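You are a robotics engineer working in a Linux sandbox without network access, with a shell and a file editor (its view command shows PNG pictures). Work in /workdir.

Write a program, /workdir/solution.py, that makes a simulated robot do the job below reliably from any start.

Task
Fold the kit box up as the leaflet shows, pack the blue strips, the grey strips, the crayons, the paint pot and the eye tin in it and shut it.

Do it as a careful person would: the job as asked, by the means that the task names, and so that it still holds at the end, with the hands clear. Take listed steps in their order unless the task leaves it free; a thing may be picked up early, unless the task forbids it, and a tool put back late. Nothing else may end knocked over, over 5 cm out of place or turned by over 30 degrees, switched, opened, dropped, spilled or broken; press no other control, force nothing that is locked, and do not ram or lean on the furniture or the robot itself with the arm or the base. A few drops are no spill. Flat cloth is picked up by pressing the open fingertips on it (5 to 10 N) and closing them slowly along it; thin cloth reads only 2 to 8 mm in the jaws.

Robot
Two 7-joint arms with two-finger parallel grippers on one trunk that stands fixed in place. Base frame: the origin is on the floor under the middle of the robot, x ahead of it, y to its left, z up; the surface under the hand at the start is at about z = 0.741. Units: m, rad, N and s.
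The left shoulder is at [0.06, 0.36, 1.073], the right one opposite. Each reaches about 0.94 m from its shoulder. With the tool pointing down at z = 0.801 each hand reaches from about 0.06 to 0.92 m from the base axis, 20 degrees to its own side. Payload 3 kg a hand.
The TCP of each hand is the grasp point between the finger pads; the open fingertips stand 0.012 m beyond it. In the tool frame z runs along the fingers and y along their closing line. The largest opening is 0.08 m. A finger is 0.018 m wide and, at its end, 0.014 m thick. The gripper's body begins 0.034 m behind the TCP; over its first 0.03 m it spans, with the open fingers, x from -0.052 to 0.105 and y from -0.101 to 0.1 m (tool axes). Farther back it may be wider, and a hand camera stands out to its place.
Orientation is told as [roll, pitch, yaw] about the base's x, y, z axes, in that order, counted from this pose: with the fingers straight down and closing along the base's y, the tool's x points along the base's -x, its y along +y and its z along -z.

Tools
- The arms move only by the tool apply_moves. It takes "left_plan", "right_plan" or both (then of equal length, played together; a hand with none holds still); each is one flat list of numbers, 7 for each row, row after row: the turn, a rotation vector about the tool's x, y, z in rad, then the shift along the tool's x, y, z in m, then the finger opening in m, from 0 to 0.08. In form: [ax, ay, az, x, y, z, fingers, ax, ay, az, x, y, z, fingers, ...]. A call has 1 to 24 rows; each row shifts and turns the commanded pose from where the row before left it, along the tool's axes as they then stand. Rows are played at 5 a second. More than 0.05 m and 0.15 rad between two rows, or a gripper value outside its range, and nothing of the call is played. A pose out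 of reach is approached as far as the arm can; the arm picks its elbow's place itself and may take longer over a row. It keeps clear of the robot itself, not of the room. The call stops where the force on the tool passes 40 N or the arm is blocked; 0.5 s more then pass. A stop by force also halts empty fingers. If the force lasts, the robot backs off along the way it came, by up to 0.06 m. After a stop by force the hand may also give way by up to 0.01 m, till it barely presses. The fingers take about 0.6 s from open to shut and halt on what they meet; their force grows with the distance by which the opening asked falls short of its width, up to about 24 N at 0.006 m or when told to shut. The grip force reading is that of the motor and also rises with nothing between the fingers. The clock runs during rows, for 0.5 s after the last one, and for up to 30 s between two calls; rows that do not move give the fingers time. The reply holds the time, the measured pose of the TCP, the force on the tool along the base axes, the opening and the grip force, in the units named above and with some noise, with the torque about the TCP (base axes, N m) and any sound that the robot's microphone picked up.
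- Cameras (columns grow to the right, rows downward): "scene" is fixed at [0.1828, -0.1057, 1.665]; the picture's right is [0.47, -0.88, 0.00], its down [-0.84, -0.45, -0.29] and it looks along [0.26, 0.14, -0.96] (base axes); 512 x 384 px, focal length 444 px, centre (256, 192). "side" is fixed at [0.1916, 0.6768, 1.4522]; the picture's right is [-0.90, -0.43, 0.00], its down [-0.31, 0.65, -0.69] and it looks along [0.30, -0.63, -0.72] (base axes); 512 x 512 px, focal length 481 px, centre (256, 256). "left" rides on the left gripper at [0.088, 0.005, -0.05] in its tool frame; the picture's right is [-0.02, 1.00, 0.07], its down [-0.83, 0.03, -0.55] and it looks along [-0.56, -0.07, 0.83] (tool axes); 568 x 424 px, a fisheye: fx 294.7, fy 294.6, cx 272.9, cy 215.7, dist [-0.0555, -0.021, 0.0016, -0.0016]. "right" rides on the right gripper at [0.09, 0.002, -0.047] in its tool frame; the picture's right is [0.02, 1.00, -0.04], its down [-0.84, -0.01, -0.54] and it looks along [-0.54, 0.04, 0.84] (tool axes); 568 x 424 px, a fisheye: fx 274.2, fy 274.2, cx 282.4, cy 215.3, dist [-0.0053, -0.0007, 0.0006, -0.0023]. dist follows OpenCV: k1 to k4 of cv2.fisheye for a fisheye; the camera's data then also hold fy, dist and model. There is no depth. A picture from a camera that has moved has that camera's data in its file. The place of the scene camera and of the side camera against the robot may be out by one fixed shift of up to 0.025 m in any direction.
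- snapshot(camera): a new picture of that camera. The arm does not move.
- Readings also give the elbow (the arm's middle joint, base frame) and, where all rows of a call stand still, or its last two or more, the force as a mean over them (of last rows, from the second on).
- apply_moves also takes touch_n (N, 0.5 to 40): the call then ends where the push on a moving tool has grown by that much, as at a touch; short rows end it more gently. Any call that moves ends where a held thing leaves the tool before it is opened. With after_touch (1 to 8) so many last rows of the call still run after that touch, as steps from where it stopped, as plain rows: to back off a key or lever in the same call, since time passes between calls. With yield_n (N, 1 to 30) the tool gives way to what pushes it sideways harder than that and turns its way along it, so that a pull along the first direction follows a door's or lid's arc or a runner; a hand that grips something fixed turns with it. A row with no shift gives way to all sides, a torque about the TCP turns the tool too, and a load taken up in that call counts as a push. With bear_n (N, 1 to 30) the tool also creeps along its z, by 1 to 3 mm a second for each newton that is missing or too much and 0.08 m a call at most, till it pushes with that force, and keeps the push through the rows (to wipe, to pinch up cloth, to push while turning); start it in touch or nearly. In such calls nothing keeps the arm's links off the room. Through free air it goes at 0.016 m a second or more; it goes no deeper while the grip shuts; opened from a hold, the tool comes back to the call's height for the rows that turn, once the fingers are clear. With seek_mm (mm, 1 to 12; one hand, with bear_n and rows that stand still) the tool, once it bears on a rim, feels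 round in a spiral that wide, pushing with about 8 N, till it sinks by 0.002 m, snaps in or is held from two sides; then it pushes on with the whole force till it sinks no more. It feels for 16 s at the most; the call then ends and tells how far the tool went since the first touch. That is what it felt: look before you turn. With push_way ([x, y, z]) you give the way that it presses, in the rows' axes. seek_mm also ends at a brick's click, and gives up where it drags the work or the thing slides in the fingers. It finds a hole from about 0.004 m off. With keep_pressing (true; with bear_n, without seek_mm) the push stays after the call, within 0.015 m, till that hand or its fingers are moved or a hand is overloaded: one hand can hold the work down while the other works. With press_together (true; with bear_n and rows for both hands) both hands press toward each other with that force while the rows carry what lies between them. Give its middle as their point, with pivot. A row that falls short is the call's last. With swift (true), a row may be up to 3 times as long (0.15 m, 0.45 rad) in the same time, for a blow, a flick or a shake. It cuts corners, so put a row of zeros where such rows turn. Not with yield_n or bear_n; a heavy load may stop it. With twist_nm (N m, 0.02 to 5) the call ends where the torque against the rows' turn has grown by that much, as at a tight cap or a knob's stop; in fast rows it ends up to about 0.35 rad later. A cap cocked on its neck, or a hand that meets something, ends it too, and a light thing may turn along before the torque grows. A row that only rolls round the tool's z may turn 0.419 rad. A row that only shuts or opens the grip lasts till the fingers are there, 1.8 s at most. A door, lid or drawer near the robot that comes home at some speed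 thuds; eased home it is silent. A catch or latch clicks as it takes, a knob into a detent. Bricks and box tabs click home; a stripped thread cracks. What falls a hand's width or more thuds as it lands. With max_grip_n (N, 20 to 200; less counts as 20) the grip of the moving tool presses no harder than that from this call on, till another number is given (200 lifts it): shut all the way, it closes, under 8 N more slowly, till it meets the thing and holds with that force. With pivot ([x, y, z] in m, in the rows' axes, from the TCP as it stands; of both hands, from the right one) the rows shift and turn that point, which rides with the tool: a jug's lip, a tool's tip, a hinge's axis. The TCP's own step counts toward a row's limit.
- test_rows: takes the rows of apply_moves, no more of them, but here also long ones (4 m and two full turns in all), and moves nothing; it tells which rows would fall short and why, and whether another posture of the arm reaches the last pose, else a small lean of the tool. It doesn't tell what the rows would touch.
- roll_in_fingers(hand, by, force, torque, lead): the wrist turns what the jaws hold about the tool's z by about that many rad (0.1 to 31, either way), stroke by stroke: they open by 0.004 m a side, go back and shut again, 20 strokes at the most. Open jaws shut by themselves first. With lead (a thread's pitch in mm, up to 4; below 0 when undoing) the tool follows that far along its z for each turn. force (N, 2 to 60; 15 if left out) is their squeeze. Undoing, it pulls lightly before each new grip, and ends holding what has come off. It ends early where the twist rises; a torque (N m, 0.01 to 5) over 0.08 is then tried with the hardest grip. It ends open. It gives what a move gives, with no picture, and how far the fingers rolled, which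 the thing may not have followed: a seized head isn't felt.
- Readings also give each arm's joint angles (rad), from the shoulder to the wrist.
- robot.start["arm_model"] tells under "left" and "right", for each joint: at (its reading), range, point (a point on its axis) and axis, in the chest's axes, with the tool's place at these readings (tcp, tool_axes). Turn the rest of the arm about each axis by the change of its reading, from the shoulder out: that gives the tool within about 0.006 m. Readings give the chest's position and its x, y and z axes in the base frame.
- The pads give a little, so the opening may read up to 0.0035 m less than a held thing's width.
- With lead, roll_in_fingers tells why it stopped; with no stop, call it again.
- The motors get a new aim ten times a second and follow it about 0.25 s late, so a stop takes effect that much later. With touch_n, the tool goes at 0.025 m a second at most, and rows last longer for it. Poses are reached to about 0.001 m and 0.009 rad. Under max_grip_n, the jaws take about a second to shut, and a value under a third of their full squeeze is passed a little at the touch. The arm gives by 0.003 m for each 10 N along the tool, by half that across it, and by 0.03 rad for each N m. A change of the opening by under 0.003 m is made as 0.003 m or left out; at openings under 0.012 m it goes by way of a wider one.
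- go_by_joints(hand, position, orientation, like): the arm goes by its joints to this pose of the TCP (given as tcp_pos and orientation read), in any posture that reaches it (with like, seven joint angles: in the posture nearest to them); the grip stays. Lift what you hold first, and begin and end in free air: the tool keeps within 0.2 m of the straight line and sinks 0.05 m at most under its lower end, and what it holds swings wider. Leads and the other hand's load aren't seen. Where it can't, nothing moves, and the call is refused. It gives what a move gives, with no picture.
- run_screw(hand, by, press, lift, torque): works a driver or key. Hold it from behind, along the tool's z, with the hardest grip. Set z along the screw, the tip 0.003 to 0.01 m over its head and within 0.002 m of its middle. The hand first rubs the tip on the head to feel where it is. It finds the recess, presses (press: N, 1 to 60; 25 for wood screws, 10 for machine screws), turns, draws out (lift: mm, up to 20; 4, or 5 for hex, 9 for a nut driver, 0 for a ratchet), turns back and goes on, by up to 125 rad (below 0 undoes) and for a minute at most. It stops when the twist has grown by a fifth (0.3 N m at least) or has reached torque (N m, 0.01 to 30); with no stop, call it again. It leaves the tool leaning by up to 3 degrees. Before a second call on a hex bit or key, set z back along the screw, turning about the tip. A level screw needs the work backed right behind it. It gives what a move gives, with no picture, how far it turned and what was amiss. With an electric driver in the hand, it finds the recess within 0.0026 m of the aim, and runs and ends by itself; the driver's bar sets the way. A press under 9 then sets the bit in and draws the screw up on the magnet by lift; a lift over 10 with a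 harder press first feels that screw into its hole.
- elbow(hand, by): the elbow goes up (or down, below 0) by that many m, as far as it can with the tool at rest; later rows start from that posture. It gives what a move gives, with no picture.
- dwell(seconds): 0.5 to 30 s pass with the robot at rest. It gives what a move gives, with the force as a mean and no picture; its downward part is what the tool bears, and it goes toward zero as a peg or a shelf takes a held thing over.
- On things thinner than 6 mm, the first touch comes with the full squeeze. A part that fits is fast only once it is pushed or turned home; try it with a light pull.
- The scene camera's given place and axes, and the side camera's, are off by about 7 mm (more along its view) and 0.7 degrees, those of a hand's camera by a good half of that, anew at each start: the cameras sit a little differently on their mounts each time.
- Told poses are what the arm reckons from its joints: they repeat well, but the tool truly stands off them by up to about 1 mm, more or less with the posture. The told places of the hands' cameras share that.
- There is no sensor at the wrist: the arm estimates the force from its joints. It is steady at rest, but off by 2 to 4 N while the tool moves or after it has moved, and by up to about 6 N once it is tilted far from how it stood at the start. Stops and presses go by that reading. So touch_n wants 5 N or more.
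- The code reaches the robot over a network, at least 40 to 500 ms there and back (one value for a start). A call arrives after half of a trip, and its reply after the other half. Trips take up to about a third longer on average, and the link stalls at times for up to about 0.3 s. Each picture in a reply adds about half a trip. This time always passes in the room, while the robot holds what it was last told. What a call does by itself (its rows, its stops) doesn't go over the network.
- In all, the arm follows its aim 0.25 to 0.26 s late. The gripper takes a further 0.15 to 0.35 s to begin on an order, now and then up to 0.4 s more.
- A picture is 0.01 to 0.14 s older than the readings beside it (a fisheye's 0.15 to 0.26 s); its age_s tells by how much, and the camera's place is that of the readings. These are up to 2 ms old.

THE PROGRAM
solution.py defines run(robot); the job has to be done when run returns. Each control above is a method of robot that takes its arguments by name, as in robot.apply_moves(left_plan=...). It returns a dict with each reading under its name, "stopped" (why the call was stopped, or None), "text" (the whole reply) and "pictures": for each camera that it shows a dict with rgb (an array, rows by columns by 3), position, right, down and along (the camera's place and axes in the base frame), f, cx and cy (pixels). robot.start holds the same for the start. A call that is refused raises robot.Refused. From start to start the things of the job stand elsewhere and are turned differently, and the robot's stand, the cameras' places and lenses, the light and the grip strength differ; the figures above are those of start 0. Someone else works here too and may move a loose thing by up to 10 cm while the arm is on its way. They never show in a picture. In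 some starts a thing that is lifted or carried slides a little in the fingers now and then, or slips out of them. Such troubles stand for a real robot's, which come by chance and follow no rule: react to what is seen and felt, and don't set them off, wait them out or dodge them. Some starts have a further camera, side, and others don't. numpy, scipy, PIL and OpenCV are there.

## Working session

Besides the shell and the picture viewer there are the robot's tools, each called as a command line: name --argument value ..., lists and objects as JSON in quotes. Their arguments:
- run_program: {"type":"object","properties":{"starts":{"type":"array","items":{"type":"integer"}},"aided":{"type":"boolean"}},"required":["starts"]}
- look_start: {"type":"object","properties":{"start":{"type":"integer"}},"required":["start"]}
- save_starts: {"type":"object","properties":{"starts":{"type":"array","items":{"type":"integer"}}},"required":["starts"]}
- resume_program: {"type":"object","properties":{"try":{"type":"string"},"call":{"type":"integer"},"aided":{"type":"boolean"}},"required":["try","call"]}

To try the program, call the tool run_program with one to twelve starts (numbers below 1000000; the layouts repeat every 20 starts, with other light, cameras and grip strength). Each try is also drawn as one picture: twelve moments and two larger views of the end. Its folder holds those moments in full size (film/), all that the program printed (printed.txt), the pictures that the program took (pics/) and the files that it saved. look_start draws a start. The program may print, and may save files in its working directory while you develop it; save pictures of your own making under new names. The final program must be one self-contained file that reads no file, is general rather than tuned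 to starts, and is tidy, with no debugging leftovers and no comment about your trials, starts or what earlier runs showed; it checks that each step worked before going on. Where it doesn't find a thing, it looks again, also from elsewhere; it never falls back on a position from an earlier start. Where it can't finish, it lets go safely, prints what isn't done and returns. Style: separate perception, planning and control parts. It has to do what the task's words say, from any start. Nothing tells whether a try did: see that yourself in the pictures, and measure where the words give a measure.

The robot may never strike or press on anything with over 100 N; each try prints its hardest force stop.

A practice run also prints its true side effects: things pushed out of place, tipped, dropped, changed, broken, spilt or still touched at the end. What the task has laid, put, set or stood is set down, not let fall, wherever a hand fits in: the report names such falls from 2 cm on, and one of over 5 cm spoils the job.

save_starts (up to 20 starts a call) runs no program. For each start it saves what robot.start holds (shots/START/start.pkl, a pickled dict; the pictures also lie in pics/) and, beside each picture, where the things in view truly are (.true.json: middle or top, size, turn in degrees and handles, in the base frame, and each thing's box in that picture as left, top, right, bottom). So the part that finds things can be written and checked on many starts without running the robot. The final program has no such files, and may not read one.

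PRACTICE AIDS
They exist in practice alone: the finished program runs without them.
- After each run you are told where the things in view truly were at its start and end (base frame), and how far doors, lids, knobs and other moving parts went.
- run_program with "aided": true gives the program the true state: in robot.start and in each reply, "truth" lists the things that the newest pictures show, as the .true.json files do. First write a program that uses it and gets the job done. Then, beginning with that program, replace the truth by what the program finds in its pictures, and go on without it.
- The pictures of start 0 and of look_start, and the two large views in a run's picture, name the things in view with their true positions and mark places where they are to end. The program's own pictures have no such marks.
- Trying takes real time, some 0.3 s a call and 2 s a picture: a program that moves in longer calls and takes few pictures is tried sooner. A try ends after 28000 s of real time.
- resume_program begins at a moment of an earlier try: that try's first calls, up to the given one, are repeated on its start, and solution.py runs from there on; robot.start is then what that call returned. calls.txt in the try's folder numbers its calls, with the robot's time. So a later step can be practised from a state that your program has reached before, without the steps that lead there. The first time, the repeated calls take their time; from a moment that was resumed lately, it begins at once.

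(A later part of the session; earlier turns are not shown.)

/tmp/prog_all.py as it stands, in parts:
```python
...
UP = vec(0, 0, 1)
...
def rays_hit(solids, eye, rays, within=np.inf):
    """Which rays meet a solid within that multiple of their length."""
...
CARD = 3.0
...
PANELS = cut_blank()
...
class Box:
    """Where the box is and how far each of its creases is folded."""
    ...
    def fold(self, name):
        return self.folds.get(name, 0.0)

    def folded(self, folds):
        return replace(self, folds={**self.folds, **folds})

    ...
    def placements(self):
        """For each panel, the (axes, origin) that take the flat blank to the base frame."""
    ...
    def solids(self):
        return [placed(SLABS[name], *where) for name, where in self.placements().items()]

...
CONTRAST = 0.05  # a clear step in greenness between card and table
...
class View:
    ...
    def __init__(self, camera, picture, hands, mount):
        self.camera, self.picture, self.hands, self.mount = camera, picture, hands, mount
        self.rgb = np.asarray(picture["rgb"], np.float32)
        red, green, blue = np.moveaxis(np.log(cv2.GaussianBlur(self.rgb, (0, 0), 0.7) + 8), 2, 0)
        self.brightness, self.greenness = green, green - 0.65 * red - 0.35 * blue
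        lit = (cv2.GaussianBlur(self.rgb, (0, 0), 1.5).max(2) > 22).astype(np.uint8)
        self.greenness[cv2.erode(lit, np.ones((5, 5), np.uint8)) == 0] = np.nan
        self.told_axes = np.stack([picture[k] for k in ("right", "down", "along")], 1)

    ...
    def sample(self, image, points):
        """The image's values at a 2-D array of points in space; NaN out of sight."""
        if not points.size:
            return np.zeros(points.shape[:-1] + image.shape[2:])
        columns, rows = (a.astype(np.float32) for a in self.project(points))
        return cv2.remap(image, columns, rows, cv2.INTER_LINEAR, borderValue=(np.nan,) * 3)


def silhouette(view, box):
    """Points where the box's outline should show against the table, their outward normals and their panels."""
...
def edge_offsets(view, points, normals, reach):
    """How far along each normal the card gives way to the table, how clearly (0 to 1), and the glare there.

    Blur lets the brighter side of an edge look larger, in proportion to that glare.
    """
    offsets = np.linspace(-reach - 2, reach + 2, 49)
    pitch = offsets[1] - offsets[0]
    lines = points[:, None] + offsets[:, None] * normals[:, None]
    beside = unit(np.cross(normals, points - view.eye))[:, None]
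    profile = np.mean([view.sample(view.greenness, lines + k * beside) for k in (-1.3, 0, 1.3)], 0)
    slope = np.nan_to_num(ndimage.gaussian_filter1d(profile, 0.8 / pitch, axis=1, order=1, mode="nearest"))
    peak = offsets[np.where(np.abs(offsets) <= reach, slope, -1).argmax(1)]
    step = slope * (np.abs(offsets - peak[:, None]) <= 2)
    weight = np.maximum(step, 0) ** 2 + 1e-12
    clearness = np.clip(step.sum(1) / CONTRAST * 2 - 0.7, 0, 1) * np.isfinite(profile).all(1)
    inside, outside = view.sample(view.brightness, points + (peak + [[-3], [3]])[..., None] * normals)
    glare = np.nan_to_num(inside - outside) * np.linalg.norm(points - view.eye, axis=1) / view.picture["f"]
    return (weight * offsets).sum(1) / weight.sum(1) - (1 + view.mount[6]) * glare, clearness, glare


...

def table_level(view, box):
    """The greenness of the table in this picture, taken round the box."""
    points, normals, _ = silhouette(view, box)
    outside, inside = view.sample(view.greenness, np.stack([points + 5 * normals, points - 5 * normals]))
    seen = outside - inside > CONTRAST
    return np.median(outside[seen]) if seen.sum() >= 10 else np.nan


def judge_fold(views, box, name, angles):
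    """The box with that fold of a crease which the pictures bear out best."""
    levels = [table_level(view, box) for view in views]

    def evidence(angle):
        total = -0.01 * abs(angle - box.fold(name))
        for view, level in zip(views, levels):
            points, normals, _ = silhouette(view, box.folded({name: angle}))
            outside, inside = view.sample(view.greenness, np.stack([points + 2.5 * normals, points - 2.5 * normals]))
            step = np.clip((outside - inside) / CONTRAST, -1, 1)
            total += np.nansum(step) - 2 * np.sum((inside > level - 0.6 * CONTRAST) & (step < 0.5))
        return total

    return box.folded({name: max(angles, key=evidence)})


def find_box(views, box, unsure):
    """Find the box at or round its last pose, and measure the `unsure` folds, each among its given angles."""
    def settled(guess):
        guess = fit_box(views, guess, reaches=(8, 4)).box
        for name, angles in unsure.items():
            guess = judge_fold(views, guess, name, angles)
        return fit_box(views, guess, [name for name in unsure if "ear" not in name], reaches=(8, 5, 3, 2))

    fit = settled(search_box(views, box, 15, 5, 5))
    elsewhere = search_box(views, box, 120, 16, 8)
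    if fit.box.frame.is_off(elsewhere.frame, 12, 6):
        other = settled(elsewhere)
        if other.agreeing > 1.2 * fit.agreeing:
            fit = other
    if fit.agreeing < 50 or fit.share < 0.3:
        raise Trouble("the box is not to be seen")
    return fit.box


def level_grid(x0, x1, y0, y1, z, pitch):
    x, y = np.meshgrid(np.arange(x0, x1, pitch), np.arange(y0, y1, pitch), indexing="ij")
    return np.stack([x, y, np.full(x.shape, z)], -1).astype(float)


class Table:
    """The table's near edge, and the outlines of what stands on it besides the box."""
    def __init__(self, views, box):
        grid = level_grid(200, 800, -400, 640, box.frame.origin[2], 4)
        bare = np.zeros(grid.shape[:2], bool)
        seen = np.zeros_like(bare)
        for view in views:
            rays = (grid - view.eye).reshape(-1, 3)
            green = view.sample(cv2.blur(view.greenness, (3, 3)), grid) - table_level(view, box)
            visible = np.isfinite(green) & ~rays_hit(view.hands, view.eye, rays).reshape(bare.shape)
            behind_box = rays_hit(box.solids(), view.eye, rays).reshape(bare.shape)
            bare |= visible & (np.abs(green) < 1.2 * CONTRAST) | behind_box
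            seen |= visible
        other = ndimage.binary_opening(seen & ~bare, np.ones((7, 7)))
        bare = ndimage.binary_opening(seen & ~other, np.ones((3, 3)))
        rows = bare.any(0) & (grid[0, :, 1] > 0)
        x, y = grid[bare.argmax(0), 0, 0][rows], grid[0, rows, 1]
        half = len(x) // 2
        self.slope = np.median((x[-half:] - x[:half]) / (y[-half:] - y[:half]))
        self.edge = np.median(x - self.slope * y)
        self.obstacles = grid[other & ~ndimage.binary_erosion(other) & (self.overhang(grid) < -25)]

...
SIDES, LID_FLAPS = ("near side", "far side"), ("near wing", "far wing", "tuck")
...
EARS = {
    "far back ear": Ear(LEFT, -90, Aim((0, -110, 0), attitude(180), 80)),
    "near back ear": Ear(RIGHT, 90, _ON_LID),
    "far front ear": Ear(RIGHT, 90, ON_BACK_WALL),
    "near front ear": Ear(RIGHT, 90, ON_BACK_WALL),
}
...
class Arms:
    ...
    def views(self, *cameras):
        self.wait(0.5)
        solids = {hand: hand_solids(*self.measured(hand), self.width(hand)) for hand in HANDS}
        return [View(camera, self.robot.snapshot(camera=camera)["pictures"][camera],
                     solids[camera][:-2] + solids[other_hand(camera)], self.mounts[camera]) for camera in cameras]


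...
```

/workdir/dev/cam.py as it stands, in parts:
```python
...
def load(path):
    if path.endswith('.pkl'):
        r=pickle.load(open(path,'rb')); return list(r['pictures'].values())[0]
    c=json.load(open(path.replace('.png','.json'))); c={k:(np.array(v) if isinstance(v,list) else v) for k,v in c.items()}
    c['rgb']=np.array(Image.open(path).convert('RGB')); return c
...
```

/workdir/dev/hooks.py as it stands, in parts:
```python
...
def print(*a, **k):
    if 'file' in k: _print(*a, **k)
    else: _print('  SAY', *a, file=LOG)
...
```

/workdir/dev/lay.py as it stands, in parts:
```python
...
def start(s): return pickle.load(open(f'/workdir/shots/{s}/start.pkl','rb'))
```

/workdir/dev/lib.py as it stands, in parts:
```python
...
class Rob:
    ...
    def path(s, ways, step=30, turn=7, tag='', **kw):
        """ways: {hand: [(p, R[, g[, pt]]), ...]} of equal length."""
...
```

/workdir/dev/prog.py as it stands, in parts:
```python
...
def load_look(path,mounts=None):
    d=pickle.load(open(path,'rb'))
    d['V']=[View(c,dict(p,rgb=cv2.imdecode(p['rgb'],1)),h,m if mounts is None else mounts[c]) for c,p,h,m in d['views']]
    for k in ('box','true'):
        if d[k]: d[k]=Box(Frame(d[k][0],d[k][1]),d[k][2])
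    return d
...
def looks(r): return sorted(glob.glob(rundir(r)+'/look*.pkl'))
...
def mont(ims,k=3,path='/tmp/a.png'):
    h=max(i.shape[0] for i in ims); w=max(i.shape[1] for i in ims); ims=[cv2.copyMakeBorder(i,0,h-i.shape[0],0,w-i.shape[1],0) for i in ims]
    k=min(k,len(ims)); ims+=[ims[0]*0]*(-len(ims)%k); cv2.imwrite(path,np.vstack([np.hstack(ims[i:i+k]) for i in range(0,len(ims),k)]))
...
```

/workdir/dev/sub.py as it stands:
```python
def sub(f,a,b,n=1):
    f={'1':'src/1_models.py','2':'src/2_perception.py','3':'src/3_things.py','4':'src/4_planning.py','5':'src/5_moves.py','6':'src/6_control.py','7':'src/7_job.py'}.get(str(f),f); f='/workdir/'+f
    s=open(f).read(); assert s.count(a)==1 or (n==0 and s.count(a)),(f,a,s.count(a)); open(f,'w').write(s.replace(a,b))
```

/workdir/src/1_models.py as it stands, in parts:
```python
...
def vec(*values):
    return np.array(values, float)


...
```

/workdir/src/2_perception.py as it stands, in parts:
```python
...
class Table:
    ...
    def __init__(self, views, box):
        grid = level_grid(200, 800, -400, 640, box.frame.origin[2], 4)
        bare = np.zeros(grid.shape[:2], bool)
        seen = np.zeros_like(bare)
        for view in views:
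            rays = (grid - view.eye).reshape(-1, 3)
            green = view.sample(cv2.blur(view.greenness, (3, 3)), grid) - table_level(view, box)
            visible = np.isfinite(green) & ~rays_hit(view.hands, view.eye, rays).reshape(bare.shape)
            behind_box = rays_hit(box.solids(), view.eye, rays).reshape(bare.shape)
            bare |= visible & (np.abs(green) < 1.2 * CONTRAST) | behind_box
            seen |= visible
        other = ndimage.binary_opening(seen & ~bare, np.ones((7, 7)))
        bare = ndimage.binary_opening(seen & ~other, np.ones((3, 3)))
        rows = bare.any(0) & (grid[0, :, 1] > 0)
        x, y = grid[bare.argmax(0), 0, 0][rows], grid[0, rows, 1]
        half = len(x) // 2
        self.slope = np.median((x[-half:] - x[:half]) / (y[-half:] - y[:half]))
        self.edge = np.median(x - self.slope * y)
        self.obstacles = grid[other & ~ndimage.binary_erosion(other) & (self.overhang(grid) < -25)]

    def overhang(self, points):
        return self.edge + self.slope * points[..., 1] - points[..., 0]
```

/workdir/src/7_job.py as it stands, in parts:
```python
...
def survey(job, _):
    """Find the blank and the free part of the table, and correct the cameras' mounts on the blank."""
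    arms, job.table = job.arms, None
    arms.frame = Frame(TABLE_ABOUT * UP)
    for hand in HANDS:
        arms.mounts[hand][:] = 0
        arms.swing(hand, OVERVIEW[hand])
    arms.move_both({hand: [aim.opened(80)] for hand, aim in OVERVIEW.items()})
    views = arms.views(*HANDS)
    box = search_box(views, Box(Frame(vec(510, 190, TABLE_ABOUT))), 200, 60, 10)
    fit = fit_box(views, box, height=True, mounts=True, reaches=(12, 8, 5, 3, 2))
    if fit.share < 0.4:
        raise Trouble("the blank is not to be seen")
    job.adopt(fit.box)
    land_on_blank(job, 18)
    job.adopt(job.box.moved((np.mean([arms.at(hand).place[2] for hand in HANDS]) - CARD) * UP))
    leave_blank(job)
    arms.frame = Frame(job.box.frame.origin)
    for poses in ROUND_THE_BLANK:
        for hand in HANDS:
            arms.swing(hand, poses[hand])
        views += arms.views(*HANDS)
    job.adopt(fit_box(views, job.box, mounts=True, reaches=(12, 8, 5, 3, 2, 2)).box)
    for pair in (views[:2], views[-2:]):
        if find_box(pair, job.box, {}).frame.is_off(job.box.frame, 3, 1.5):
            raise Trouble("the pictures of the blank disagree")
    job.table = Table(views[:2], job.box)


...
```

save_starts --starts '[40,41,42,43,44,45,46,47,48,49,50,51,52,53,54,55,56,57,58,59]'

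```text
shots/40: start.pkl, pics/000_scene.true.json, pics/000_right.true.json, pics/000_left.true.json, pics/000_side.true.json
shots/41: start.pkl, pics/000_scene.true.json, pics/000_right.true.json, pics/000_left.true.json, pics/000_side.true.json
shots/42: start.pkl, pics/000_scene.true.json, pics/000_right.true.json, pics/000_left.true.json, pics/000_side.true.json
shots/43: start.pkl, pics/000_scene.true.json, pics/000_right.true.json, pics/000_left.true.json, pics/000_side.true.json
shots/44: start.pkl, pics/000_scene.true.json, pics/000_right.true.json, pics/000_left.true.json, pics/000_side.true.json
shots/45: start.pkl, pics/000_scene.true.json, pics/000_right.true.json, pics/000_left.true.json, pics/000_side.true.json
shots/46: start.pkl, pics/000_scene.true.json, pics/000_right.true.json, pics/000_left.true.json, pics/000_side.true.json
shots/47: start.pkl, pics/000_scene.true.json, pics/000_right.true.json, pics/000_left.true.json, pics/000_side.true.json
shots/48: start.pkl, pics/000_scene.true.json, pics/000_right.true.json, pics/000_left.true.json, pics/000_side.true.json
shots/49: start.pkl, pics/000_scene.true.json, pics/000_right.true.json, pics/000_left.true.json, pics/000_side.true.json
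shots/50: start.pkl, pics/000_scene.true.json, pics/000_right.true.json, pics/000_left.true.json, pics/000_side.true.json
shots/51: start.pkl, pics/000_scene.true.json, pics/000_right.true.json, pics/000_left.true.json, pics/000_side.true.json
shots/52: start.pkl, pics/000_scene.true.json, pics/000_right.true.json, pics/000_left.true.json, pics/000_side.true.json
shots/53: start.pkl, pics/000_scene.true.json, pics/000_right.true.json, pics/000_left.true.json, pics/000_side.true.json
shots/54: start.pkl, pics/000_scene.true.json, pics/000_right.true.json, pics/000_left.true.json, pics/000_side.true.json
shots/55: start.pkl, pics/000_scene.true.json, pics/000_right.true.json, pics/000_left.true.json, pics/000_side.true.json
shots/56: start.pkl, pics/000_scene.true.json, pics/000_right.true.json, pics/000_left.true.json, pics/000_side.true.json
shots/57: start.pkl, pics/000_scene.true.json, pics/000_right.true.json, pics/000_left.true.json, pics/000_side.true.json
shots/58: start.pkl, pics/000_scene.true.json, pics/000_right.true.json, pics/000_left.true.json, pics/000_side.true.json
shots/59: start.pkl, pics/000_scene.true.json, pics/000_right.true.json, pics/000_left.true.json, pics/000_side.true.json
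```

save_starts --starts '[60,61,62,63,64,65,66,67,68,69,70,71,72,73,74,75,76,77,78,79]'

```text
shots/60: start.pkl, pics/000_scene.true.json, pics/000_right.true.json, pics/000_left.true.json, pics/000_side.true.json
shots/61: start.pkl, pics/000_scene.true.json, pics/000_right.true.json, pics/000_left.true.json, pics/000_side.true.json
shots/62: start.pkl, pics/000_scene.true.json, pics/000_right.true.json, pics/000_left.true.json, pics/000_side.true.json
shots/63: start.pkl, pics/000_scene.true.json, pics/000_right.true.json, pics/000_left.true.json, pics/000_side.true.json
shots/64: start.pkl, pics/000_scene.true.json, pics/000_right.true.json, pics/000_left.true.json, pics/000_side.true.json
shots/65: start.pkl, pics/000_scene.true.json, pics/000_right.true.json, pics/000_left.true.json, pics/000_side.true.json
shots/66: start.pkl, pics/000_scene.true.json, pics/000_right.true.json, pics/000_left.true.json, pics/000_side.true.json
shots/67: start.pkl, pics/000_scene.true.json, pics/000_right.true.json, pics/000_left.true.json, pics/000_side.true.json
shots/68: start.pkl, pics/000_scene.true.json, pics/000_right.true.json, pics/000_left.true.json, pics/000_side.true.json
shots/69: start.pkl, pics/000_scene.true.json, pics/000_right.true.json, pics/000_left.true.json, pics/000_side.true.json
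shots/70: start.pkl, pics/000_scene.true.json, pics/000_right.true.json, pics/000_left.true.json, pics/000_side.true.json
shots/71: start.pkl, pics/000_scene.true.json, pics/000_right.true.json, pics/000_left.true.json, pics/000_side.true.json
shots/72: start.pkl, pics/000_scene.true.json, pics/000_right.true.json, pics/000_left.true.json, pics/000_side.true.json
shots/73: start.pkl, pics/000_scene.true.json, pics/000_right.true.json, pics/000_left.true.json, pics/000_side.true.json
shots/74: start.pkl, pics/000_scene.true.json, pics/000_right.true.json, pics/000_left.true.json, pics/000_side.true.json
shots/75: start.pkl, pics/000_scene.true.json, pics/000_right.true.json, pics/000_left.true.json, pics/000_side.true.json
shots/76: start.pkl, pics/000_scene.true.json, pics/000_right.true.json, pics/000_left.true.json, pics/000_side.true.json
shots/77: start.pkl, pics/000_scene.true.json, pics/000_right.true.json, pics/000_left.true.json, pics/000_side.true.json
shots/78: start.pkl, pics/000_scene.true.json, pics/000_right.true.json, pics/000_left.true.json, pics/000_side.true.json
shots/79: start.pkl, pics/000_scene.true.json, pics/000_right.true.json, pics/000_left.true.json, pics/000_side.true.json
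```

save_starts --starts '[80,81,82,83,84,85,86,87,88,89,90,91,92,93,94,95,96,97,98,99]'

```text
shots/80: start.pkl, pics/000_scene.true.json, pics/000_right.true.json, pics/000_left.true.json, pics/000_side.true.json
shots/81: start.pkl, pics/000_scene.true.json, pics/000_right.true.json, pics/000_left.true.json, pics/000_side.true.json
shots/82: start.pkl, pics/000_scene.true.json, pics/000_right.true.json, pics/000_left.true.json, pics/000_side.true.json
shots/83: start.pkl, pics/000_scene.true.json, pics/000_right.true.json, pics/000_left.true.json, pics/000_side.true.json
shots/84: start.pkl, pics/000_scene.true.json, pics/000_right.true.json, pics/000_left.true.json, pics/000_side.true.json
shots/85: start.pkl, pics/000_scene.true.json, pics/000_right.true.json, pics/000_left.true.json, pics/000_side.true.json
shots/86: start.pkl, pics/000_scene.true.json, pics/000_right.true.json, pics/000_left.true.json, pics/000_side.true.json
shots/87: start.pkl, pics/000_scene.true.json, pics/000_right.true.json, pics/000_left.true.json, pics/000_side.true.json
shots/88: start.pkl, pics/000_scene.true.json, pics/000_right.true.json, pics/000_left.true.json, pics/000_side.true.json
shots/89: start.pkl, pics/000_scene.true.json, pics/000_right.true.json, pics/000_left.true.json, pics/000_side.true.json
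shots/90: start.pkl, pics/000_scene.true.json, pics/000_right.true.json, pics/000_left.true.json, pics/000_side.true.json
shots/91: start.pkl, pics/000_scene.true.json, pics/000_right.true.json, pics/000_left.true.json, pics/000_side.true.json
shots/92: start.pkl, pics/000_scene.true.json, pics/000_right.true.json, pics/000_left.true.json, pics/000_side.true.json
shots/93: start.pkl, pics/000_scene.true.json, pics/000_right.true.json, pics/000_left.true.json, pics/000_side.true.json
shots/94: start.pkl, pics/000_scene.true.json, pics/000_right.true.json, pics/000_left.true.json, pics/000_side.true.json
shots/95: start.pkl, pics/000_scene.true.json, pics/000_right.true.json, pics/000_left.true.json, pics/000_side.true.json
shots/96: start.pkl, pics/000_scene.true.json, pics/000_right.true.json, pics/000_left.true.json, pics/000_side.true.json
shots/97: start.pkl, pics/000_scene.true.json, pics/000_right.true.json, pics/000_left.true.json, pics/000_side.true.json
shots/98: start.pkl, pics/000_scene.true.json, pics/000_right.true.json, pics/000_left.true.json, pics/000_side.true.json
shots/99: start.pkl, pics/000_scene.true.json, pics/000_right.true.json, pics/000_left.true.json, pics/000_side.true.json
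```

```bash
cd /workdir; cat > /tmp/t1.py <<'E'
import sys; sys.path.insert(0,'dev')
from prog import *
R=[]
for s in range(100):
    S=pickle.load(open(f'shots/{s}/start.pkl','rb'))
    for c,p in S['pictures'].items():
        im=p['rgb']; h,w,_=im.shape; m=im[h//2-150:h//2+150,w//2-170:w//2+170].astype(np.float32); g=m.mean(2)
        b=cv2.GaussianBlur(g,(0,0),1); noise=np.median(np.abs(g-b)); gr=np.hypot(*np.gradient(b)); b3=cv2.GaussianBlur(g,(0,0),3)
        R.append((s,c,np.median(m.max(2)),(m.max(2)>250).mean(),noise,np.percentile(gr,99.5)/np.percentile(np.hypot(*np.gradient(b3)),99.5),np.percentile(g,1),np.log(m[...,0].mean()/m[...,2].mean())))
for k,n in enumerate(('median','clipped','noise','sharp','black','cast')):
    H=sorted([r for r in R if r[1] in HANDS],key=lambda r:r[2+k]); f=lambda r:f'{r[0]}{r[1][0]}:{r[2+k]:.2f}'
    print(n,*map(f,H[:5]),'...',f(H[100]),'...',*map(f,H[-7:]))
    H=sorted([r for r in R if r[1] not in HANDS],key=lambda r:r[2+k]); f=lambda r:f'{r[0]}{r[1][:2]}:{r[2+k]:.2f}'
    print('   fixed',len(H),*map(f,H[:4]),'...',*map(f,H[-4:]))
E
python3 /tmp/t1.py
```

```text
median 53r:97.00 20r:103.00 54r:103.00 7r:105.00 73r:106.00 ... 87r:155.00 ... 41l:207.00 13l:212.00 23l:223.00 2l:225.00 26l:232.00 47l:239.00 29l:255.00
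   fixed 200 80sc:101.00 89sc:106.00 85sc:107.00 54sc:109.00 ... 64si:189.00 30si:190.00 94sc:190.00 79si:200.00
clipped 0l:0.00 1r:0.00 1l:0.00 3l:0.00 4r:0.00 ... 66l:0.00 ... 13l:0.18 34l:0.24 95l:0.24 26l:0.25 23l:0.40 47l:0.41 29l:0.80
   fixed 200 2si:0.00 3si:0.00 6si:0.00 7sc:0.00 ... 86si:0.11 3sc:0.21 94sc:0.22 8si:0.24
noise 21r:0.40 1r:0.42 36r:0.42 32r:0.44 29l:0.45 ... 3l:0.82 ... 67l:1.43 45l:1.43 42l:1.44 24l:1.48 30l:1.51 34l:1.54 55l:1.55
   fixed 200 17sc:0.62 14sc:0.64 42sc:0.71 57sc:0.73 ... 43sc:1.86 74si:1.89 14si:1.93 73si:1.95
sharp 37r:1.74 36l:1.77 35l:1.81 89l:1.83 93r:1.84 ... 88r:2.19 ... 57l:2.64 75r:2.64 34l:2.66 20l:2.66 81r:2.70 60r:2.74 61l:2.78
   fixed 200 9si:1.80 59si:1.92 77si:1.95 76si:2.04 ... 84si:3.35 55si:3.38 42si:3.49 14si:3.51
black 50l:16.00 53r:22.00 61l:22.33 55l:24.00 17l:25.67 ... 30r:36.00 ... 26l:48.67 47l:49.33 85r:49.33 95l:50.33 11l:51.67 23l:53.00 29l:77.67
   fixed 200 86sc:17.00 92sc:17.00 52sc:17.33 62sc:18.33 ... 38si:53.33 64si:53.33 83sc:54.33 73sc:56.00
cast 93r:-0.14 22r:-0.10 57r:-0.08 43l:-0.02 97l:0.01 ... 85r:0.16 ... 15r:0.27 56r:0.28 71r:0.28 21r:0.30 37r:0.30 10r:0.30 37l:0.34
   fixed 200 47sc:-0.04 97sc:-0.03 98sc:-0.01 67sc:-0.01 ... 31si:0.30 27si:0.32 15sc:0.32 5sc:0.35
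```

```bash
cd /workdir && python3 - <<'E'
import sys; sys.path.insert(0,'dev')
from sub import sub
sub(2,'''        self.brightness, self.greenness = green, green - 0.65 * red - 0.35 * blue
        lit = (cv2.GaussianBlur(self.rgb, (0, 0), 1.5).max(2) > 22).astype(np.uint8)
        self.greenness[cv2.erode(lit, np.ones((5, 5), np.uint8)) == 0] = np.nan
''','''        light = cv2.GaussianBlur(self.rgb, (0, 0), 1).max(2)
        self.burnt = np.clip((light - 238) / 12, 0, 1)  # overexposed pixels lose their hue; they count as card
        self.brightness, self.greenness = green, green - 0.65 * red - 0.35 * blue - 0.07 * self.burnt
        self.greenness[cv2.erode(light, np.ones((5, 5), np.uint8)) < 22] = np.nan
''')
sub(2,'''    clearness = np.clip(step.sum(1) / CONTRAST * 2 - 0.7, 0, 1) * np.isfinite(profile).all(1)
''','''    clearness = np.clip(step.sum(1) / CONTRAST * 2 - 0.7, 0, 1) * np.isfinite(profile).all(1)
''')
sub(2,'''def table_level(view, box):
    """The greenness of the table in this picture, taken round the box."""
    points, normals, _ = silhouette(view, box)
    outside, inside = view.sample(view.greenness, np.stack([points + 5 * normals, points - 5 * normals]))
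    seen = outside - inside > CONTRAST
    return np.median(outside[seen]) if seen.sum() >= 10 else np.nan
''','''def table_threshold(view, box):
    """The greenness that parts the table from card and paper in this picture, taken round the box."""
    points, normals, _ = silhouette(view, box)
    pairs = np.stack([points + 5 * normals, points - 5 * normals])
    outside, inside = view.sample(view.greenness, pairs)
    seen = outside - inside > CONTRAST / 2
    contrast = np.where(view.sample(view.burnt, pairs)[1] > 0, CONTRAST, outside - inside)
    return np.median(outside[seen]) - np.median(contrast[seen]) / 2 if seen.sum() >= 10 else np.nan
''')
sub(2,'levels = [table_level(view, box) for view in views]','thresholds = [table_threshold(view, box) for view in views]')
sub(2,'for view, level in zip(views, levels):','for view, threshold in zip(views, thresholds):')
sub(2,'(inside > level - 0.6 * CONTRAST) & (step < 0.5)','(inside > threshold) & (step < 0.4)')
sub(2,'''grid) - table_level(view, box)
            visible = np.isfinite(green) & ~rays_hit(view.hands, view.eye, rays).reshape(bare.shape)
''','''grid) - table_threshold(view, box)
            visible = np.isfinite(green) & ~rays_hit(view.hands, view.eye, rays).reshape(bare.shape)
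            visible &= view.sample(view.burnt, grid) < 0.1
''')
sub(2,'(np.abs(green) < 1.2 * CONTRAST) | behind_box','(green > 0) & (green < 2 * CONTRAST) | behind_box')
sub(2,'''def find_box(''','''def ear_fold(views, box, name):
    """How far an ear of an upright side is folded, by the dark line of its cut upper edge."""
    edge = np.linspace(*np.c_[PANELS[name].outline[1:3], [CARD / 2] * 2], 30)[8:]
    across = edge + np.arange(-6, 7)[:, None, None] * UP

    def darkness(angle):
        axes, origin = box.folded({name: angle}).placements()[name]
        profiles = np.array([view.sample(view.brightness, origin + across @ axes.T).mean(1) for view in views])
        return np.nansum(np.maximum(np.minimum(profiles[:, :4].max(1), profiles[:, -4:].max(1))
                                    - profiles[:, 5:8].mean(1), 0))

    return max(range(-24, 130, 2), key=darkness)


def find_box(''')
E
cat > /tmp/t1.py <<'E'
import sys; sys.path.insert(0,'dev')
from prog import *
for r in ('059_start13','059_start3'):
    for l in looks(r):
        d=load_look(l)
        if 'ears_out' not in d['who']: continue
        b=find_box(d['V'],d['box'],dict.fromkeys(SIDES,range(70,100,5)))
        print(r,d['n'],[f"{b.fold(s):.0f}({d['true'].fold(s):.0f})" for s in SIDES],[f"{ear_fold(d['V'],b,e)}/{ear_fold(d['V'][1:],b,e)}({d['true'].fold(e):.0f})" for e in EARS])
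ims=[]
for r in sorted(glob.glob('runs/04[5-9]*')+glob.glob('runs/05[0-9]*')):
    r=r[5:]; L=looks(r)
    if len(L)<5 or int(L[0][-7:-4])>10 or r.split('_')[1] in [i[0] for i in ims]: continue
    m={v.camera:v.mount for v in load_look(L[4])['V']}
    if len(m['left'])<7: m={k:np.r_[x,0] for k,x in m.items()}
    d=load_look(L[0],m); box=Box(d['true'].frame); V=d['V']; T=Table(V,box); print(r,round(T.edge),round(T.slope,2),end='; ')
    grid=level_grid(200,800,-400,640,box.frame.origin[2],2.5); v=V[0]
    im=np.nan_to_num(v.sample(v.rgb,grid))[...,::-1].astype(np.uint8).copy()
    for p in T.obstacles: cv2.circle(im,(int((p[1]+400)/2.5),int((p[0]-200)/2.5)),1,(0,0,255),-1)
    cv2.line(im,(0,int((T.edge-400*T.slope-200)/2.5)),(416,int((T.edge+640*T.slope-200)/2.5)),(255,0,0))
    ims.append((r.split('_')[1],im[::-1,::-1]))
mont([i for _,i in ims],4)
E
python3 /tmp/t1.py
```

```text
059_start13 157 ['85(86)', '86(86)'] ['-10/-10(-10)', '-10/-10(-10)', '-8/-8(-10)', '-20/-10(-10)']
059_start13 231 ['85(87)', '88(86)'] ['2/-12(89)', '-20/-20(89)', '90/90(90)', '86/86(88)']
059_start13 271 ['85(83)', '83(83)'] ['4/-8(97)', '-22/-22(92)', '90/90(90)', '88/88(88)']
059_start13 311 ['85(82)', '81(83)'] ['6/-6(97)', '8/-20(95)', '88/88(90)', '88/88(88)']
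059_start13 351 ['85(83)', '81(83)'] ['6/-6(97)', '-20/-20(96)', '88/88(90)', '86/86(88)']
059_start3 132 ['90(87)', '88(87)'] ['-14/-14(-12)', '-16/-16(-12)', '-14/-14(-12)', '-16/-16(-12)']
059_start3 206 ['90(87)', '88(87)'] ['88/90(87)', '4/-20(88)', '86/86(87)', '88/88(88)']
059_start3 246 ['85(83)', '85(84)'] ['94/-12(93)', '8/-14(92)', '88/88(87)', '88/88(88)']
059_start3 269 ['85(83)', '84(84)'] ['94/-10(93)', '12/-16(95)', '86/86(87)', '86/86(88)']
059_start3 292 ['85(83)', '85(84)'] ['94/-12(93)', '10/-14(96)', '86/86(87)', '88/88(88)']
045_start3 289 -0.11; 046_start11 271 0.09; 046_start16 268 0.02; 046_start8 298 -0.02; 058_start1 246 0.08; 058_start13 297 -0.04; 058_start4 301 0.13; 
```

View /tmp/a.png

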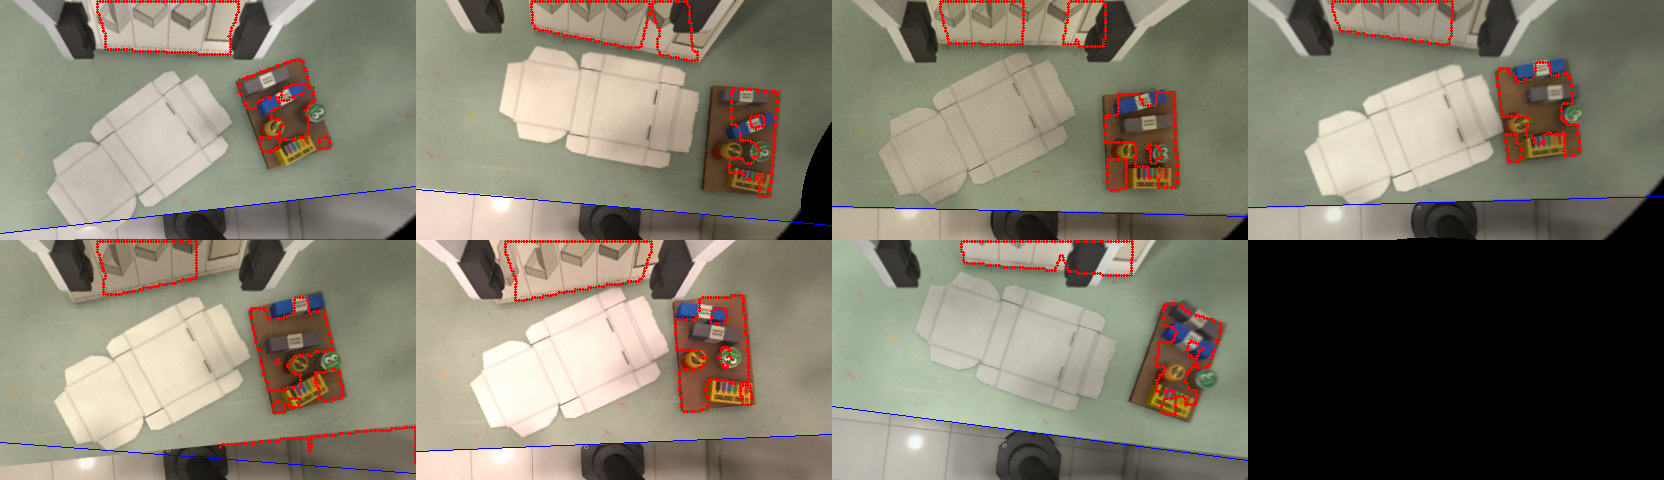

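```bash
cd /workdir && python3 - <<'E'
import sys,re; sys.path.insert(0,'dev')
from sub import sub
s=open('src/2_perception.py').read(); a=s.index('        grid = level_grid(200, 800'); b=s.index('    def overhang')
s=s[:a]+'''        z = box.frame.origin[2]
        self.edge, self.slope = max(((edge, slope) for edge in range(220, 370, 4) for slope in np.arange(-0.2, 0.2, 0.01)),
                                    key=lambda line: self.step_across(views, *line, z))
        grid, votes = level_grid(200, 800, -400, 640, z, 4), []
        for view in views:
            green = view.sample(cv2.blur(view.greenness, (3, 3)), grid) - table_threshold(view, box)
            hidden = rays_hit(view.hands, view.eye, (grid - view.eye).reshape(-1, 3)).reshape(green.shape)
            seen = np.isfinite(green) & ~hidden & (view.sample(view.burnt, grid) < 0.1)
            votes.append(seen * np.where((green > 0) & (green < 2 * CONTRAST), -1.5, 1))
        blank = rays_hit(box.solids(), view.eye, (grid - view.eye).reshape(-1, 3)).reshape(green.shape)
        taken = ndimage.binary_opening((sum(votes) > 0) & ~blank & (self.overhang(grid) < -15), np.ones((7, 7)))
        self.obstacles = grid[taken & ~ndimage.binary_erosion(taken)]

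    @staticmethod
    def step_across(views, edge, slope, z):
        pairs = vec(*([(edge + slope * y + side, y, z) for y in range(-300, 600, 20)] for side in (6, -6)))
        return sum(np.nansum(np.clip(np.subtract(*view.sample(view.greenness, pairs)) / CONTRAST, -1, 1))
                   for view in views)

'''+s[b:]
open('src/2_perception.py','w').write(s)
sub(7,'Table(views[:2], job.box)','Table(views, job.box)')
sub(2,'self.brightness, self.greenness = green, green','self.brightness, self.brownness = green, red - 1.3 * blue\n        self.greenness = green')
sub(2,'''    def darkness(angle):''','''    def ridge(angle):''')
sub(2,'''view.sample(view.brightness, origin + across @ axes.T).mean(1) for view in views])
        return np.nansum(np.maximum(np.minimum(profiles[:, :4].max(1), profiles[:, -4:].max(1))
                                    - profiles[:, 5:8].mean(1), 0))

    return max(range(-24, 130, 2), key=darkness)''','''view.sample(view.brownness, origin + across @ axes.T).mean(1) for view in views])
        beside = np.maximum(profiles[:, :4].min(1), profiles[:, -4:].min(1))
        return np.nansum(np.maximum(profiles[:, 7:10].mean(1) - beside, 0))

    return max(range(-24, 130, 2), key=ridge)''')
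sub(2,'np.arange(-6, 7)','np.arange(-8, 9)')
sub(2,'by the dark line','by the brown line')
E
sed -i "s/V=d\['V'\]; T=Table(V,box)/V=[v for l in L[:4] for v in load_look(l,m)['V'] if not load_look(l)['true'].frame.is_off(box.frame,3,1)]; import time; t0=time.time(); T=Table(V,box); print(len(V),round(time.time()-t0,1),end=' ')/" /tmp/t1.py; python3 /tmp/t1.py
```

```text
059_start13 157 ['85(86)', '86(86)'] ['-10/-8(-10)', '-8/-8(-10)', '-8/-8(-10)', '-12/-10(-10)']
059_start13 231 ['85(87)', '88(86)'] ['92/92(89)', '94/96(89)', '90/90(90)', '86/86(88)']
059_start13 271 ['85(83)', '83(83)'] ['100/100(97)', '100/94(92)', '90/90(90)', '88/88(88)']
059_start13 311 ['85(82)', '81(83)'] ['100/102(97)', '106/96(95)', '90/90(90)', '88/88(88)']
059_start13 351 ['85(83)', '81(83)'] ['102/102(97)', '98/98(96)', '88/88(90)', '88/88(88)']
059_start3 132 ['90(87)', '88(87)'] ['-14/-14(-12)', '-16/-16(-12)', '-12/-12(-12)', '-14/-14(-12)']
059_start3 206 ['90(87)', '88(87)'] ['88/90(87)', '92/90(88)', '88/88(87)', '88/88(88)']
059_start3 246 ['85(83)', '85(84)'] ['94/94(93)', '96/94(92)', '88/88(87)', '88/88(88)']
059_start3 269 ['85(83)', '84(84)'] ['94/96(93)', '100/100(95)', '86/86(87)', '88/88(88)']
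059_start3 292 ['85(83)', '85(84)'] ['94/94(93)', '100/98(96)', '86/86(87)', '88/88(88)']
4 0.9 045_start3 288 -0.12; 8 1.8 046_start11 268 0.1; 8 1.9 046_start16 264 0.02; 8 1.8 046_start8 300 -0.04; 8 1.7 058_start1 296 -0.1; 8 1.7 058_start13 292 -0.04; 8 1.7 058_start4 300 0.12; 
```

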